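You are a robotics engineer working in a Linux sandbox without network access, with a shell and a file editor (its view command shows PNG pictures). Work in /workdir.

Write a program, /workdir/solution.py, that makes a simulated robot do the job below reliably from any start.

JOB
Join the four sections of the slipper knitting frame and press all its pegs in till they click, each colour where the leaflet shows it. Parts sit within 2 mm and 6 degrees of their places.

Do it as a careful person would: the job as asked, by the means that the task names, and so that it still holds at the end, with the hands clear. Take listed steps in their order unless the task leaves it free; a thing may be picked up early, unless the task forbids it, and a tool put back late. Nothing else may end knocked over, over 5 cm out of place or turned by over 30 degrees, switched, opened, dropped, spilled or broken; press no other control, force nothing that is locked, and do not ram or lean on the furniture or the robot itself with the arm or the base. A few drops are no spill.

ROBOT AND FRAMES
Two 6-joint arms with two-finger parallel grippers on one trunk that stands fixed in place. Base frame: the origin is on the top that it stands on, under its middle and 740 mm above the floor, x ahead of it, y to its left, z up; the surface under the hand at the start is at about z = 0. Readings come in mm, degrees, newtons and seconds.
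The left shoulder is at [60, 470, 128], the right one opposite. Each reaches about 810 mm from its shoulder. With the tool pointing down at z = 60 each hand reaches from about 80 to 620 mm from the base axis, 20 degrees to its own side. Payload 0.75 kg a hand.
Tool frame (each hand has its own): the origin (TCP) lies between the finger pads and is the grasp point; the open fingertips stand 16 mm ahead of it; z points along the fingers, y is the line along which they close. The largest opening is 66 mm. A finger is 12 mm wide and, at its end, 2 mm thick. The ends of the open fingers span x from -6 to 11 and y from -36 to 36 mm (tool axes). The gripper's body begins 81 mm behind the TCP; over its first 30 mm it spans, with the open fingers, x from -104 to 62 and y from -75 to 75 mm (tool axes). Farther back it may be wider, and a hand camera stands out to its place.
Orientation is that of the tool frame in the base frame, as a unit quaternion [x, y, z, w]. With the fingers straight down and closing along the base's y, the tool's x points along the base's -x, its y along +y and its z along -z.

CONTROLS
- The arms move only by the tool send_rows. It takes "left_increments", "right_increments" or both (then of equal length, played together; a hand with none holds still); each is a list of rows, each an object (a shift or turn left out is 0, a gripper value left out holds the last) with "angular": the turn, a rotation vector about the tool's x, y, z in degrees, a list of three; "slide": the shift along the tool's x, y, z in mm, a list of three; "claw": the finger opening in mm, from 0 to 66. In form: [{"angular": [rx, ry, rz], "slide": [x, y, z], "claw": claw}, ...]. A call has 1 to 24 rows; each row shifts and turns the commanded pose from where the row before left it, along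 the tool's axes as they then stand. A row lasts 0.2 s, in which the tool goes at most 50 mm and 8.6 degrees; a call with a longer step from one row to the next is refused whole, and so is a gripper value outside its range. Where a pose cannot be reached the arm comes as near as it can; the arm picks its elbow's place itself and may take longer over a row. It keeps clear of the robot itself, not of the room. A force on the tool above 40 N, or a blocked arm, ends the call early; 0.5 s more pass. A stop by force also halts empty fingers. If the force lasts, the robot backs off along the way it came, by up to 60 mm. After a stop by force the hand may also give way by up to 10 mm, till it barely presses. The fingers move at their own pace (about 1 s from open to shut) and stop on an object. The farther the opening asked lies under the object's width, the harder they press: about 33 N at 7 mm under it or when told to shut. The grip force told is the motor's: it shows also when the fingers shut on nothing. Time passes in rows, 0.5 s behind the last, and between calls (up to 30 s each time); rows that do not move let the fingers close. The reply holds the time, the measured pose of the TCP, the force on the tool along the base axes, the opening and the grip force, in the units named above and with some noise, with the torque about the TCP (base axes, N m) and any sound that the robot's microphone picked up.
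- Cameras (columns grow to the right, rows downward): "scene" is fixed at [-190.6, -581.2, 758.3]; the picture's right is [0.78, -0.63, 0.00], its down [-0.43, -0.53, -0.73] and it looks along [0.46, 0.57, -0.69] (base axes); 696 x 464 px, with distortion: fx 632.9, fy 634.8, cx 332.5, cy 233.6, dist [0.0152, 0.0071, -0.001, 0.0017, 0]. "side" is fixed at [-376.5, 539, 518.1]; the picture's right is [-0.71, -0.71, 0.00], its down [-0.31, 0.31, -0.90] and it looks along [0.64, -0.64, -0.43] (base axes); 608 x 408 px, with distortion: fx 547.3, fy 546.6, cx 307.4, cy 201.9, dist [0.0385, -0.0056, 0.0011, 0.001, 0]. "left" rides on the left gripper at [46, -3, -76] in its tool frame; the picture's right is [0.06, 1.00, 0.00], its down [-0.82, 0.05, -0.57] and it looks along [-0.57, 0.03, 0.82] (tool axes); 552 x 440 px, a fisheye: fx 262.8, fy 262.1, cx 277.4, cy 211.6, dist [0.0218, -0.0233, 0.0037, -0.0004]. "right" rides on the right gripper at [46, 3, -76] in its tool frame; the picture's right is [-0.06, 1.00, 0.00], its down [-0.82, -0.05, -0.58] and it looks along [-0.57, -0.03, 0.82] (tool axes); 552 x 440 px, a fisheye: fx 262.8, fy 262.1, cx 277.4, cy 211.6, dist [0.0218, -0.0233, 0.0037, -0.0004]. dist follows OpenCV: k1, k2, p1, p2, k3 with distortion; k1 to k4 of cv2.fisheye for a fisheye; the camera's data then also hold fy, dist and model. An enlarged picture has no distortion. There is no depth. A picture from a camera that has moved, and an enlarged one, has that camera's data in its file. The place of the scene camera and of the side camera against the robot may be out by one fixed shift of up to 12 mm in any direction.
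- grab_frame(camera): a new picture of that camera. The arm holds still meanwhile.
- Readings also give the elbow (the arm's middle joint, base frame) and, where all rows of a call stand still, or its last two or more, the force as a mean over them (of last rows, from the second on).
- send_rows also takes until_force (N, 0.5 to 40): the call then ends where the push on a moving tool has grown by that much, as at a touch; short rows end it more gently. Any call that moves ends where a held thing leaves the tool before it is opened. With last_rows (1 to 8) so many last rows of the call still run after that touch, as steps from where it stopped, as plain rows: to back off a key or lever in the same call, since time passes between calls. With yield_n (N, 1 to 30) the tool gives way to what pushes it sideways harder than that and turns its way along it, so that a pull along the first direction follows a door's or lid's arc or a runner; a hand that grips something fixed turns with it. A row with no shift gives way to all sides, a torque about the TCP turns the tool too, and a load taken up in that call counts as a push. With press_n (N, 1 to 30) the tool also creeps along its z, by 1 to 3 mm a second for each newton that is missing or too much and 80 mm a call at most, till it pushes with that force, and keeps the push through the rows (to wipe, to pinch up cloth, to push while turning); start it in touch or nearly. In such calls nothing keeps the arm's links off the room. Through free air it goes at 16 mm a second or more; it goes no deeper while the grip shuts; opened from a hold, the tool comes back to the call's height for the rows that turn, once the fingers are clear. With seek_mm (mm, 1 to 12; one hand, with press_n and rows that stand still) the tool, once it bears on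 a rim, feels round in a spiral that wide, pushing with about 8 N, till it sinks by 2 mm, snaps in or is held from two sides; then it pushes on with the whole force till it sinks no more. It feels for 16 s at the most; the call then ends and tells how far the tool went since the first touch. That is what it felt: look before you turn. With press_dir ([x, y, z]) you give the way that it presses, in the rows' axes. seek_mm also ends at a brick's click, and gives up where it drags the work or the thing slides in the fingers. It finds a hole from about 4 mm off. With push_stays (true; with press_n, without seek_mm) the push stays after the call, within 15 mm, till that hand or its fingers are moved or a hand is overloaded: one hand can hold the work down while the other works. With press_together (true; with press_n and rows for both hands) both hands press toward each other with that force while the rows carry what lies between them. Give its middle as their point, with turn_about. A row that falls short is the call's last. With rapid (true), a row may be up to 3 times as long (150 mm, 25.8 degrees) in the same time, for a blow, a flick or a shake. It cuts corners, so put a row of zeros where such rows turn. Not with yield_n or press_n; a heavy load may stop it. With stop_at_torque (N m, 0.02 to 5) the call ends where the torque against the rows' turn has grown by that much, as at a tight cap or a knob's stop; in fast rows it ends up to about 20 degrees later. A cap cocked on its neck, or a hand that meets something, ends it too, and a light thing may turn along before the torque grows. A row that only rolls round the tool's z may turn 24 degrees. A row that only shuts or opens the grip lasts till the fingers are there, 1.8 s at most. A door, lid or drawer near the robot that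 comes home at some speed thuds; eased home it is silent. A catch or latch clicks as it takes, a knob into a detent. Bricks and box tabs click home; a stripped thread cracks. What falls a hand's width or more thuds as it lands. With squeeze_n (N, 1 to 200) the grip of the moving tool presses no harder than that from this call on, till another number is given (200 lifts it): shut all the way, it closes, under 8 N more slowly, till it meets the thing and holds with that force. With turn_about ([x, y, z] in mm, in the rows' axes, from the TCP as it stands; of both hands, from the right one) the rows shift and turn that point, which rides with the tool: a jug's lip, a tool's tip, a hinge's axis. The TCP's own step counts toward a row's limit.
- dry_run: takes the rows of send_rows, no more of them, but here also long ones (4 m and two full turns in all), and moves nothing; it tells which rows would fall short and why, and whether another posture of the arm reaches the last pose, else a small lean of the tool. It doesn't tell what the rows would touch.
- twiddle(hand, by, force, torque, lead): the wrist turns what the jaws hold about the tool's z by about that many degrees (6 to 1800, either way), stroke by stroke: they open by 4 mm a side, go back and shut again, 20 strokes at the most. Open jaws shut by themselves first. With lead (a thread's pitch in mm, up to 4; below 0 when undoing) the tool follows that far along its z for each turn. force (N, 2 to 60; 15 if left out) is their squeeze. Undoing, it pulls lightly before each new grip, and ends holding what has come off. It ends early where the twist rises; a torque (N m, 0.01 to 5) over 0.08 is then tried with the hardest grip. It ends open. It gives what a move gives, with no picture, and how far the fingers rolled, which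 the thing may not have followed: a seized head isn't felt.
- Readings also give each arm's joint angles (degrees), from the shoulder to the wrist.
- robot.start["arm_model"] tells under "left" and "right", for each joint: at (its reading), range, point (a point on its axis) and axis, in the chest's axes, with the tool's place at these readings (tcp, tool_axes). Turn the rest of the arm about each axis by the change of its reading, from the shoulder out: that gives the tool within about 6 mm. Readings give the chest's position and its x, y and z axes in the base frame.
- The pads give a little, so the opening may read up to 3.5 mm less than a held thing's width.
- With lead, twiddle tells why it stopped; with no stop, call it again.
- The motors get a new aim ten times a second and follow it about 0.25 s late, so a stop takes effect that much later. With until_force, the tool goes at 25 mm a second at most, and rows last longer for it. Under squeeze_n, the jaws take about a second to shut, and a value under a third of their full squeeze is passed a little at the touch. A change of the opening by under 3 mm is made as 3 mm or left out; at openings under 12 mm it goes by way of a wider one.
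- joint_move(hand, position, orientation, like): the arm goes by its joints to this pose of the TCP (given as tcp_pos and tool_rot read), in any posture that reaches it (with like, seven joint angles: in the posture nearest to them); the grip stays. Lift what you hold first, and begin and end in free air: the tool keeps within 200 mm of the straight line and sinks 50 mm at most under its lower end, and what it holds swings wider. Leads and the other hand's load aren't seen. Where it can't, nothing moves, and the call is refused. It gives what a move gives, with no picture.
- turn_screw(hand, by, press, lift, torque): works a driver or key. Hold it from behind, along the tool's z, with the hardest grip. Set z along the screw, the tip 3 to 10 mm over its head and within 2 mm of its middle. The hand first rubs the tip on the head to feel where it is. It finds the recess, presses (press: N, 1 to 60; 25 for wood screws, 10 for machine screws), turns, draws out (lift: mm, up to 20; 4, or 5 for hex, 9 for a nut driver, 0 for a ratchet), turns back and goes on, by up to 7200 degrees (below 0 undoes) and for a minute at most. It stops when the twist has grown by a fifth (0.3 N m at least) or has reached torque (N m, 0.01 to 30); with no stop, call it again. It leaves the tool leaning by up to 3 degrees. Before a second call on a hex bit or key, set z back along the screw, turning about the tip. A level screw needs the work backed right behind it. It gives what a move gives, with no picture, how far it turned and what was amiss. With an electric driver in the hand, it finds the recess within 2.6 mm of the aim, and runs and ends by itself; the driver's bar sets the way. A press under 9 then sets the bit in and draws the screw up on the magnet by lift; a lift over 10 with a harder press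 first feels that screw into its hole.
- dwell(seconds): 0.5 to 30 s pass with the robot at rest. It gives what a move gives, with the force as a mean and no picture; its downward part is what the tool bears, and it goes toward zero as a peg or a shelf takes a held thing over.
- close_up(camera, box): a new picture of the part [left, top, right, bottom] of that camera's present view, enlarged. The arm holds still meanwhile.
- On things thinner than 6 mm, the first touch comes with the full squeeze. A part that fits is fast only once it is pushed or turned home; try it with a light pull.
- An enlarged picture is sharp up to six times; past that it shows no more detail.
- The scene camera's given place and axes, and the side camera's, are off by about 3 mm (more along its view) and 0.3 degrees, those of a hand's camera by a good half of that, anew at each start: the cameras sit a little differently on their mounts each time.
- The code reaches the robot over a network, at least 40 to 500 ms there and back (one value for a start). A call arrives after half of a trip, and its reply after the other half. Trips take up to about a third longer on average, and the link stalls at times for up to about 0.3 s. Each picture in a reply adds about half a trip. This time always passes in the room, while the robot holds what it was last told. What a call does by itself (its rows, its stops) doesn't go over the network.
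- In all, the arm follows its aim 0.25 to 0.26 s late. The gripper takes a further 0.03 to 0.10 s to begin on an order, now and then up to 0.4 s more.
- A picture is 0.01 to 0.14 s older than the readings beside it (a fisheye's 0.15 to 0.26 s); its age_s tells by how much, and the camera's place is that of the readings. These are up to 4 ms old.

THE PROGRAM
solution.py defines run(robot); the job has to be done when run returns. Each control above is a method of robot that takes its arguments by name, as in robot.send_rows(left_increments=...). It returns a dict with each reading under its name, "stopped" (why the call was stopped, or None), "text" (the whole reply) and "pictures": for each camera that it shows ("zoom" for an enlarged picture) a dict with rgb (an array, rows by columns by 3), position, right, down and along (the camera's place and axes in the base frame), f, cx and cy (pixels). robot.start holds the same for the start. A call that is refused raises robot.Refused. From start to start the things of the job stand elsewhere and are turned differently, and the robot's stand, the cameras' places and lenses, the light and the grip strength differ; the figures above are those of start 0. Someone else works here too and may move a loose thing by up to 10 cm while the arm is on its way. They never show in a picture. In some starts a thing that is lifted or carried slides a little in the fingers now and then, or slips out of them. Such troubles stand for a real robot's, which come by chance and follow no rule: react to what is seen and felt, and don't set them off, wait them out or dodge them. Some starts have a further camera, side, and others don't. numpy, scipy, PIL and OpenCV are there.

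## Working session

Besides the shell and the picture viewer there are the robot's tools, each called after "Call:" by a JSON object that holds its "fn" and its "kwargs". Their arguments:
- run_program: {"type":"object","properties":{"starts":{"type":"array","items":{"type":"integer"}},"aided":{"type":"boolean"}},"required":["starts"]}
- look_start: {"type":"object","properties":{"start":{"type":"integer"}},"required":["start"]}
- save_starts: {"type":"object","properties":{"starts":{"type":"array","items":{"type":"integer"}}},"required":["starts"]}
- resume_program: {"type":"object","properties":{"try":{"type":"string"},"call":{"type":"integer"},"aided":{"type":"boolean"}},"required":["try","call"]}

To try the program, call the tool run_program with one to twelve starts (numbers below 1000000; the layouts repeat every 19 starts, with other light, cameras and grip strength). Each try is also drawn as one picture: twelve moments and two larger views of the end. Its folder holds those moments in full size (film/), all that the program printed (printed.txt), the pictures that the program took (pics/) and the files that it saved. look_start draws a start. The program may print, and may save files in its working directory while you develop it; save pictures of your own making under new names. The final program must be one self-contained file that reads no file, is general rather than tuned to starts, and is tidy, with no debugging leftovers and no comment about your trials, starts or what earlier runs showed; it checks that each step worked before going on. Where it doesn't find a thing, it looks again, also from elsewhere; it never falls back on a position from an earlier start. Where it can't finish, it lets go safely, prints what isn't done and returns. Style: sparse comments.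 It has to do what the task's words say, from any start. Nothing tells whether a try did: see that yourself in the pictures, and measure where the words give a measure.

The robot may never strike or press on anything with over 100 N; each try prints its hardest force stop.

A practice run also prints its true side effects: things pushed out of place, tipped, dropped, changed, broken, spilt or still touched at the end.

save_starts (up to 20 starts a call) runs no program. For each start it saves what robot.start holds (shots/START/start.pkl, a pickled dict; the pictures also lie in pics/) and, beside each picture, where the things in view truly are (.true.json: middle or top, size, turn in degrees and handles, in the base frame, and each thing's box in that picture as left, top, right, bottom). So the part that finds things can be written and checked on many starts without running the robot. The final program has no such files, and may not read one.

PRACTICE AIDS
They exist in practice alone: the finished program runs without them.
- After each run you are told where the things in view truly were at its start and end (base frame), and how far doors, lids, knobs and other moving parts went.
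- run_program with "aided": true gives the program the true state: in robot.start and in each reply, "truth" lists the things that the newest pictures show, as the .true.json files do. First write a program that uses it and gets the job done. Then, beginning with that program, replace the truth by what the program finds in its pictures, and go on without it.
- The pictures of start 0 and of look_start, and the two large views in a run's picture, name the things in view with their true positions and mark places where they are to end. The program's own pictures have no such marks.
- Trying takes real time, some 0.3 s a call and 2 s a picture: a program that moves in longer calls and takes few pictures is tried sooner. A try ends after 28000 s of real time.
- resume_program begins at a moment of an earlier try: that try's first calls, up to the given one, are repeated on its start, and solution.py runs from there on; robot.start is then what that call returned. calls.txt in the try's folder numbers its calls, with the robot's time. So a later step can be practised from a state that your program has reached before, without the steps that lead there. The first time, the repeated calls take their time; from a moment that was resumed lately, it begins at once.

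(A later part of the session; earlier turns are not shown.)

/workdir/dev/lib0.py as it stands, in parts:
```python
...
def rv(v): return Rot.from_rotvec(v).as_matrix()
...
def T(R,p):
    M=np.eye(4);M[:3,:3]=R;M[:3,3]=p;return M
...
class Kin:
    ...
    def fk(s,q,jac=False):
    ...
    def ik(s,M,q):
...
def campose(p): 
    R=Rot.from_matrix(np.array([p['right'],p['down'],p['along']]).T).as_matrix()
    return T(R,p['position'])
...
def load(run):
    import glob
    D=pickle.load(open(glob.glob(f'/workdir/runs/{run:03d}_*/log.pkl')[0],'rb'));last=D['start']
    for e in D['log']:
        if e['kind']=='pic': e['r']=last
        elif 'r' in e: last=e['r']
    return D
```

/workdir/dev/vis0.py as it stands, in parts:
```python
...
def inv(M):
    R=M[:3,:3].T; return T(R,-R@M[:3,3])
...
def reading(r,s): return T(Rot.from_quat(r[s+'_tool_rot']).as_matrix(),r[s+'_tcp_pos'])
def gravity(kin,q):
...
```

View /workdir/start0/pics/000_scene.png

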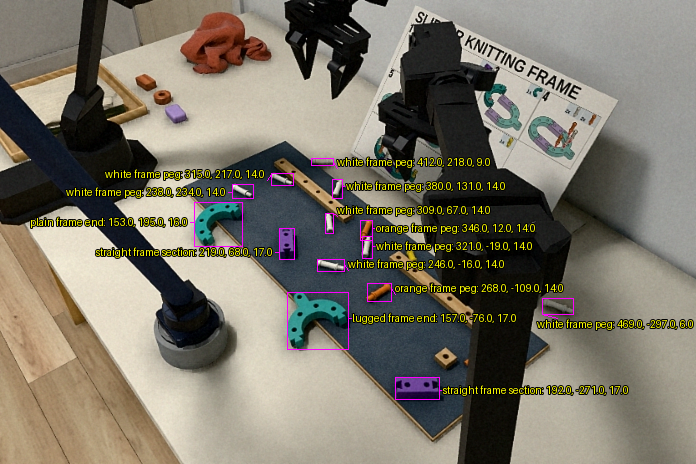

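```bash
cd /workdir; cat > dev/c1.py <<'E'
import sys; sys.path.insert(0,'/workdir/dev')
from vis0 import *
np.set_printoptions(precision=3,suppress=True,linewidth=200)
D=load(4);s=D['start']
print([k for k in s]);print({k:v for k,v in s.items() if k.startswith('right')})
for side in('left','right'):
    m=s['arm_model'][side];k=Kin(m);print(np.degrees(k.lim).T)
    A=np.eye(4)
    for i in range(6):
        print(A[:3,:3]@k.ax[i],A[:3,:3]@k.pt[i]+A[:3,3])
        R=rv(k.ax[i]*(0-k.q0[i]));A=A@T(R,k.pt[i]-R@k.pt[i])
    print(k.fk(np.zeros(6)))
for run in (4,7):
  D=load(run)
  for side in('left','right'):
    k=Kin(D['start']['arm_model'][side]);rows=[]
    for e in D['log']:
        if e['kind']=='move' and e['side']==side:
            r=e['r'];q=np.radians(np.array(r[side+'_joint angles'])[J]);q,_=k.ik(reading(r,side),q);qc,ok=k.ik(e['cmd'],q)
            A,Jm=k.fk(q,True);tau=Jm.T@np.r_[np.array(r[side+'_contact_force'])/1000,r[side+'_wrist_torque']]
            if abs(qc-q).max()<.06: rows.append(np.r_[qc-q,gravity(k,q),tau])
    if len(rows)<10: continue
    a=np.array(rows);print(run,side,len(a))
    for j in range(6):
        X=np.c_[a[:,6+j],a[:,12+j],np.ones(len(a))];c=np.linalg.lstsq(X,a[:,j],rcond=None)[0]
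        print(j,'1/c',1/c[:2],'off',np.degrees(c[2]).round(2),'res',np.degrees(np.std(X@c-a[:,j])).round(3),'tau sd',a[:,12+j].std().round(3),'grav',a[:,6+j].mean().round(2),a[:,6+j].std().round(2))
print(D['log'][5]['r']['text'])
E
python dev/c1.py; python - <<'E'
import pickle
for i in (0,1,2,3,20):
    s=pickle.load(open(f'/workdir/shots/{i}/start.pkl','rb'));print(i,s['arm_model']['right']['point'][0],s['arm_model']['left']['point'][0],s['chest position'],s['right_tcp_pos'],s['left_tcp_pos'])
E
```

```text
['stopped', 'text', 't', 'left_tcp_pos', 'left_tool_rot', 'left_contact_force', 'left_wrist_torque', 'left_opening', 'left_gripper_force', 'left_joint angles', 'left_elbow', 'right_tcp_pos', 'right_tool_rot', 'right_contact_force', 'right_wrist_torque', 'right_opening', 'right_gripper_force', 'right_joint angles', 'right_elbow', 'chest position', 'chest axes', 'pictures', 'arm_model']
{'right_tcp_pos': [337.6, -425.5, 270.6], 'right_tool_rot': [0.0, 1.0, -0.002, -0.009], 'right_contact_force': [0.4, 0.0, 0.0], 'right_wrist_torque': [-0.01, -0.01, 0.01], 'right_opening': 66.0, 'right_gripper_force': 0.0, 'right_joint angles': [9.2, -13.6, 0.0, 96.6, 0.0, 98.2, 9.1], 'right_elbow': [47.1, -472.0, 434.0]}
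[[-175. -104.    2. -175. -105. -175.]
 [ 175.   70.  178.  175.  126.  175.]]
[ 0.  0. -1.] [ 60. 470.  80.]
[0. 1. 0.] [ 60. 470. 128.]
[0. 1. 0.] [119.565 469.994 428.059]
[-0.  0. -1.] [119.646 469.948 628.067]
[ 0.  1. -0.] [119.582 470.026 728.032]
[-0. -0. -1.] [119.516 470.047 832.851]
[[  1.      0.001  -0.001 119.445]
 [ -0.001   1.      0.    469.994]
 [  0.001  -0.      1.    927.768]
 [  0.      0.      0.      1.   ]]
[[-175. -104.    2. -175. -105. -175.]
 [ 175.   70.  178.  175.  126.  175.]]
[0. 0. 1.] [  60. -470.   80.]
[0. 1. 0.] [  60. -470.  128.]
[ 0.  1. -0.] [ 119.521 -469.953  428.023]
[ 0. -0.  1.] [ 119.473 -469.957  628.073]
[0. 1. 0.] [ 119.547 -470.058  728.069]
[0. 0. 1.] [ 119.585 -469.96   832.791]
[[   1.      -0.001   -0.001  119.526]
 [   0.001    1.       0.    -470.005]
 [   0.001   -0.       1.     927.808]
 [   0.       0.       0.       1.   ]]
4 left 91
0 1/c [    inf -596.63] off -0.13 res 0.288 tau sd 0.285 grav 0.0 0.0
1 1/c [-1356.186   110.953] off -0.19 res 0.543 tau sd 0.369 grav 5.36 1.57
2 1/c [-133.202 -156.051] off 0.82 res 0.473 tau sd 1.346 grav 3.28 0.23
3 1/c [-78.893 -76.666] off 0.91 res 0.277 tau sd 0.145 grav -0.01 0.17
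4 1/c [-211.855 4104.889] off 0.4 res 0.386 tau sd 0.861 grav -0.01 0.16
5 1/c [ 6.051 -6.912] off -0.13 res 0.406 tau sd 0.046 grav -0.0 0.0
4 right 89
0 1/c [     inf -263.569] off -0.08 res 0.303 tau sd 0.347 grav 0.0 0.0
1 1/c [-1244.784   184.365] off -0.52 res 0.657 tau sd 0.419 grav 5.72 1.61
2 1/c [-1435.611  -138.444] off 0.56 res 0.583 tau sd 1.404 grav 3.27 0.26
3 1/c [ -57.777 -272.327] off 0.49 res 0.257 tau sd 0.153 grav -0.01 0.18
4 1/c [-118.413  528.255] off -0.55 res 0.399 tau sd 0.958 grav -0.03 0.18
5 1/c [ -0.53  -13.198] off -0.33 res 0.328 tau sd 0.057 grav -0.0 0.0
7 right 67
0 1/c [     inf -140.743] off -0.03 res 0.226 tau sd 0.217 grav 0.0 0.0
1 1/c [  -3.96  -137.342] off 88.43 res 0.125 tau sd 0.64 grav 6.15 0.02
2 1/c [-13429.76   -186.97] off 0.06 res 0.228 tau sd 0.676 grav 3.28 0.04
3 1/c [ 11.801 -95.08 ] off 0.32 res 0.146 tau sd 0.134 grav 0.1 0.01
4 1/c [ -10.714 -143.357] off 0.19 res 0.201 tau sd 0.277 grav 0.1 0.02
5 1/c [-11.592 -20.401] off -0.28 res 0.146 tau sd 0.048 grav -0.0 0.0
t: 7.0
left_tcp_pos: [395.8, 468.9, 263.1]
left_tool_rot: [-0.001, 1.0, 0.002, -0.011]
left_contact_force: [-1.5, -0.1, -1.1]
left_wrist_torque: [-0.01, -0.02, 0.02]
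left_opening: 66.0
left_gripper_force: 0.0
left_joint angles: [0.3, -3.4, 0.0, 87.3, -0.2, 97.3, 0.3]
left_elbow: [102.0, 470.1, 431.1]
right_tcp_pos: [256.2, -103.7, 83.0]
right_tool_rot: [-0.173, 0.985, -0.013, -0.006]
right_contact_force: [1.5, 0.6, 1.0]
right_wrist_torque: [-0.02, -0.07, 0.01]
right_opening: 66.0
right_gripper_force: 0.1
right_joint angles: [61.9, 16.9, 0.0, 95.7, -0.2, 69.1, 42.0]
right_elbow: [128.1, -343.0, 397.8]
right joints allow a turn about the tool's z of: [130.0, -210.0]
chest position: [0.0, 0.0, 128.1]
chest axes: [[1.0, 0.0, 0.0], [0.0, 1.0, 0.0], [0.0, 0.0, 1.0]]
0 [60.0, -470.0, -48.0] [60.0, 470.0, -48.0] [0.1, 0.1, 128.0] [326.6, -130.4, 220.8] [334.3, 113.1, 258.7]
1 [60.0, -470.0, -48.0] [60.0, 470.0, -48.0] [-0.2, 0.1, 127.8] [332.4, -252.9, 222.4] [347.4, 59.8, 219.8]
2 [60.0, -470.0, -48.0] [60.0, 470.0, -48.0] [-0.0, 0.1, 128.1] [328.9, -124.0, 221.1] [302.3, 184.5, 293.9]
3 [60.0, -470.0, -48.0] [60.0, 470.0, -48.0] [0.0, -0.2, 128.2] [354.2, -220.0, 221.8] [337.7, 102.5, 220.6]
20 [60.0, -470.0, -48.0] [60.0, 470.0, -48.0] [-0.1, -0.1, 127.9] [287.6, -206.6, 304.8] [340.0, 94.3, 220.6]/workdir/dev/c1.py:26: RuntimeWarning: divide by zero encountered in divide
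  print(j,'1/c',1/c[:2],'off',np.degrees(c[2]).round(2),'res',np.degrees(np.std(X@c-a[:,j])).round(3),'tau sd',a[:,12+j].std().round(3),'grav',a[:,6+j].mean().round(2),a[:,6+j].std().round(2))
```

```bash
cd /workdir; cat > dev/c2.py <<'E'
import sys; sys.path.insert(0,'/workdir/dev')
from vis0 import *
np.set_printoptions(precision=2,suppress=True,linewidth=200,floatmode='fixed',sign=' ')
D=load(7);side='right';k=Kin(D['start']['arm_model'][side]);q0=None
for e in D['log']:
    if e['kind']=='move' and e['side']==side:
        r=e['r'];q=np.radians(np.array(r[side+'_joint angles'])[J]);q,_=k.ik(reading(r,side),q);qc,ok=k.ik(e['cmd'],q)
        if q0 is None:q0=qc;print(np.degrees(q0))
        print(r['t'],np.degrees(qc-q0),np.degrees(qc-q))
p=[e for e in load(4)['log'] if e['kind']=='pic'][3]['pic'];print({k:v for k,v in p.items() if k!='rgb'})
E
python dev/c2.py | awk 'NR<48||NR>68'
```

```text
[ 61.60  16.31  95.09   0.03  68.63  41.54]
2.8 [ 0.00  0.00  0.00  0.00  0.00  0.00] [ 0.09 -0.38 -0.25  0.82 -0.53 -0.17]
3.8 [-0.00  0.00  0.00  0.00 -0.00 -0.00] [ 0.09 -0.51 -0.06  0.76 -0.33 -0.15]
4.6 [-0.00 -0.00  0.00  0.00 -0.00 -0.00] [ 0.08 -0.52 -0.03  0.76 -0.35 -0.16]
5.4 [ 0.20  0.20  0.20  0.20  0.20  0.20] [ 0.24 -0.30  0.09  0.91  0.17  0.02]
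6.2 [ 0.40  0.40  0.40  0.40  0.40  0.40] [ 0.13 -0.14  0.28  1.12 -0.16 -0.10]
7.0 [ 0.60  0.60  0.60  0.60  0.60  0.60] [ 0.20  0.01  0.03  1.00  0.16 -0.02]
7.8 [ 0.80  0.80  0.80  0.80  0.80  0.80] [ 0.19  0.17  0.12  1.03 -0.04  0.03]
8.6 [ 1.00  1.00  1.00  1.00  1.00  1.00] [ 0.15 -0.01  0.16  0.90 -0.25 -0.24]
9.6 [ 1.20  1.20  1.20  1.20  1.20  1.20] [ 0.28  0.03  0.29  0.69 -0.26  0.05]
10.4 [ 1.00  1.00  1.00  1.00  1.00  1.00] [ 0.09 -0.14 -0.06  0.73 -0.44 -0.34]
11.2 [ 0.80  0.80  0.80  0.80  0.80  0.80] [-0.11 -0.38 -0.17  0.53 -0.69 -0.54]
12.0 [ 0.60  0.60  0.60  0.60  0.60  0.60] [-0.31 -0.60 -0.27  0.76 -0.54 -0.31]
12.8 [ 0.40  0.40  0.40  0.40  0.40  0.40] [-0.50 -0.79 -0.38  1.00 -0.24 -0.44]
13.6 [ 0.20  0.20  0.20  0.20  0.20  0.20] [-0.42 -0.99 -0.35  0.78 -0.25 -0.36]
14.5 [ 0.00 -0.00  0.00 -0.00 -0.00  0.00] [-0.45 -1.21 -0.32  0.71 -0.43 -0.43]
15.3 [-0.20 -0.20 -0.20 -0.20 -0.20 -0.20] [-0.58 -1.31 -0.26  0.94 -0.38 -0.61]
16.1 [-0.40 -0.40 -0.40 -0.40 -0.40 -0.40] [-0.28 -1.37 -0.30  0.74 -0.30 -0.31]
16.9 [-0.60 -0.60 -0.60 -0.60 -0.60 -0.60] [-0.48 -1.51 -0.00  0.82 -0.85 -0.49]
17.7 [-0.80 -0.80 -0.80 -0.80 -0.80 -0.80] [-0.23 -1.44  0.03  0.52 -0.88 -0.20]
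18.5 [-1.00 -1.00 -1.00 -1.00 -1.00 -1.00] [-0.44 -1.29 -0.22  0.84 -0.70 -0.37]
19.3 [-1.20 -1.20 -1.20 -1.20 -1.20 -1.20] [-0.14 -1.29 -0.23  0.60 -0.69 -0.17]
20.1 [-1.00 -1.00 -1.00 -1.00 -1.00 -1.00] [ 0.06 -1.08 -0.01  0.80 -0.53  0.03]
20.9 [-0.80 -0.80 -0.80 -0.80 -0.80 -0.80] [ 0.17 -0.82  0.16  1.01 -0.37 -0.32]
21.7 [-0.60 -0.60 -0.60 -0.60 -0.60 -0.60] [ 0.13 -0.60  0.33  1.12 -0.24 -0.32]
22.5 [-0.40 -0.40 -0.40 -0.40 -0.40 -0.40] [ 0.32 -0.38  0.47  0.94 -0.29 -0.12]
23.3 [-0.20 -0.20 -0.20 -0.20 -0.20 -0.20] [ 0.35 -0.18  0.42  0.64 -0.35  0.20]
24.1 [ 0.00  0.00 -0.00 -0.00 -0.00  0.00] [ 0.20 -0.02  0.29  0.88 -0.20 -0.09]
24.9 [ 1.20  1.20  1.20  1.20  1.20  1.20] [ 0.20  0.06  0.51  1.07 -0.23 -0.17]
25.7 [ 1.20  1.20  1.20  1.20  1.20  1.20] [ 0.23  0.02  0.37  0.71 -0.17 -0.00]
26.5 [ 1.20  1.20  1.20  1.20  1.20  1.20] [ 0.19 -0.02  0.41  0.78 -0.26 -0.07]
37.9 [ 1.20  1.20  1.20  1.20  1.20  1.20] [ 0.21 -0.12  0.22  0.74 -0.28 -0.03]
38.7 [-0.00 -0.00  0.00 -0.00 -0.00  0.00] [-0.10 -1.12 -0.74  0.52 -0.23 -0.38]
39.5 [-0.00 -0.00  0.00  0.00 -0.00 -0.00] [-0.10 -1.06 -0.49  0.82 -0.34 -0.24]
40.3 [-0.00 -0.00  0.00  0.00 -0.00 -0.00] [-0.09 -1.08 -0.39  0.82 -0.42 -0.22]
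51.8 [-0.00 -0.00  0.00  0.00 -0.00 -0.00] [-0.04 -0.90 -0.11  0.87 -0.39 -0.33]
52.6 [-1.20 -1.20 -1.20 -1.20 -1.20 -1.20] [-0.30 -1.32 -0.33  0.69 -0.66 -0.59]
53.4 [-1.20 -1.20 -1.20 -1.20 -1.20 -1.20] [-0.23 -1.31 -0.27  0.61 -0.65 -0.49]
54.2 [-1.20 -1.20 -1.20 -1.20 -1.20 -1.20] [-0.23 -1.33 -0.18  0.61 -0.72 -0.49]
65.5 [-1.20 -1.20 -1.20 -1.20 -1.20 -1.20] [-0.18 -1.11  0.04  0.66 -0.66 -0.45]
66.3 [ 0.00 -0.00  0.00 -0.00 -0.00  0.00] [ 0.30 -0.08  0.77  1.07 -0.48 -0.04]
67.2 [ 0.00 -0.00  0.00 -0.00 -0.00  0.00] [ 0.28 -0.03  0.61  1.07 -0.37 -0.07]
68.0 [ 0.00 -0.00  0.00 -0.00 -0.00  0.00] [ 0.27 -0.02  0.55  1.07 -0.32 -0.08]
79.5 [ 0.00  0.00 -0.00 -0.00  0.00  0.00] [ 0.23 -0.12  0.33  1.04 -0.33 -0.11]
80.9 [ 1.10  1.10  1.10  1.10  1.10  1.10] [ 0.15  0.05  0.58  1.00 -0.42 -0.23]
83.3 [-0.00 -0.00  0.00  0.00 -0.00 -0.00] [ 0.08 -0.60 -0.05  0.92 -0.43 -0.11]
84.0 [-0.00 -0.00  0.00  0.00 -0.00 -0.00] [ 0.07 -0.62 -0.02  0.92 -0.44 -0.12]
{'position': array([321.40, -55.80, 230.40]), 'right': array([ 0.38,  0.92, -0.05]), 'down': array([ 0.92, -0.38,  0.01]), 'along': array([-0.01, -0.06, -1.00]), 'f': 262.8, 'cx': 277.4, 'cy': 211.6, 'fy': 262.1, 'dist': array([ 0.02, -0.02,  0.00, -0.00]), 'model': 'fisheye', 'age_s': 0.175}
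```

```bash
cd /workdir; df -h . | tail -1; du -sh runs; ls runs/005_start16 runs/005_start16/pics | head -30; cat runs/005_start16/pics/$(ls runs/005_start16/pics | grep json | grep -v true | sed -n 6p); head -5 runs/005_start16/calls.txt; python - <<'E'
import sys; sys.path.insert(0,'/workdir/dev')
from vis0 import *
np.set_printoptions(precision=6,suppress=True)
D=load(4)
p=[e for e in D['log'] if e['kind']=='pic'][3]['pic'];print({k:v for k,v in p.items() if k!='rgb'})
for s in('left','right'):
    print(np.mean([inv(reading(e['r'],s))@campose(e['pic']) for e in D['log'] if e['kind']=='pic' and e['cam']==s],0))
    for i in (0,1,2):
        st=pickle.load(open(f'shots/{i}/start.pkl','rb'));X=inv(reading(st,s))@campose(st['pictures'][s]);print(i,X[:3,3],X[:3,2],st['pictures'][s]['f'])
E
```

```text
/dev/vda        252G  1.7G   80G   3% /
194M	runs
runs/005_start16:
calls.txt
film
film.png
log.pkl
pics
printed.txt
solution.py

runs/005_start16/pics:
000_left.json
000_left.png
000_right.json
000_right.png
000_scene.json
000_scene.png
000_side.json
000_side.png
004_right.json
004_right.png
005_zoom.json
005_zoom.png
012_right.json
012_right.png
013_zoom.json
013_zoom.png
019_right.json
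019_right.png
020_zoom.json
020_zoom.png
{"position": [148.3, -264.1, 176.9], "right": [0.0584, 0.9978, -0.0299], "down": [0.9803, -0.0516, 0.1908], "along": [0.1888, -0.0404, -0.9812], "f": 588.4, "cx": 270.8, "cy": 457.3, "age_s": 0.182}1 2.2 s send_rows
2 3.6 s send_rows
3 4.9 s send_rows
4 5.0 s grab_frame
5 5.1 s close_up
{'position': array([321.4, -55.8, 230.4]), 'right': array([ 0.3805,  0.9232, -0.0546]), 'down': array([ 0.9247, -0.3804,  0.0121]), 'along': array([-0.0096, -0.055 , -0.9985]), 'f': 262.8, 'cx': 277.4, 'cy': 211.6, 'fy': 262.1, 'dist': array([ 0.0218, -0.0233,  0.0037, -0.0004]), 'model': 'fisheye', 'age_s': 0.175}
[[  0.05883   -0.816836  -0.573861  46.509547]
 [  0.998267   0.048237   0.033678  -2.892534]
 [  0.000172  -0.574848   0.818259 -76.372273]
 [  0.         0.         0.         1.      ]]
0 [ 46.303952  -2.49177  -76.604602] [-0.572958  0.032714  0.818931] 262.8
1 [ 46.55315   -2.841909 -76.425047] [-0.57459   0.034625  0.817708] 262.8
2 [ 46.702363  -3.100249 -76.693988] [-0.573096  0.035464  0.818721] 262.8
[[ -0.060686  -0.816858  -0.573636  46.528083]
 [  0.998156  -0.049725  -0.034789   2.514369]
 [ -0.000107  -0.57469    0.81837  -76.468663]
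 [  0.         0.         0.         1.      ]]
0 [ 47.01148    2.436819 -76.803403] [-0.573826 -0.034389  0.818255] 262.8
1 [ 46.0597     2.251618 -76.493492] [-0.574151 -0.03423   0.818034] 262.8
2 [ 46.114411   2.341707 -76.617018] [-0.574829 -0.033972  0.817568] 262.8
```

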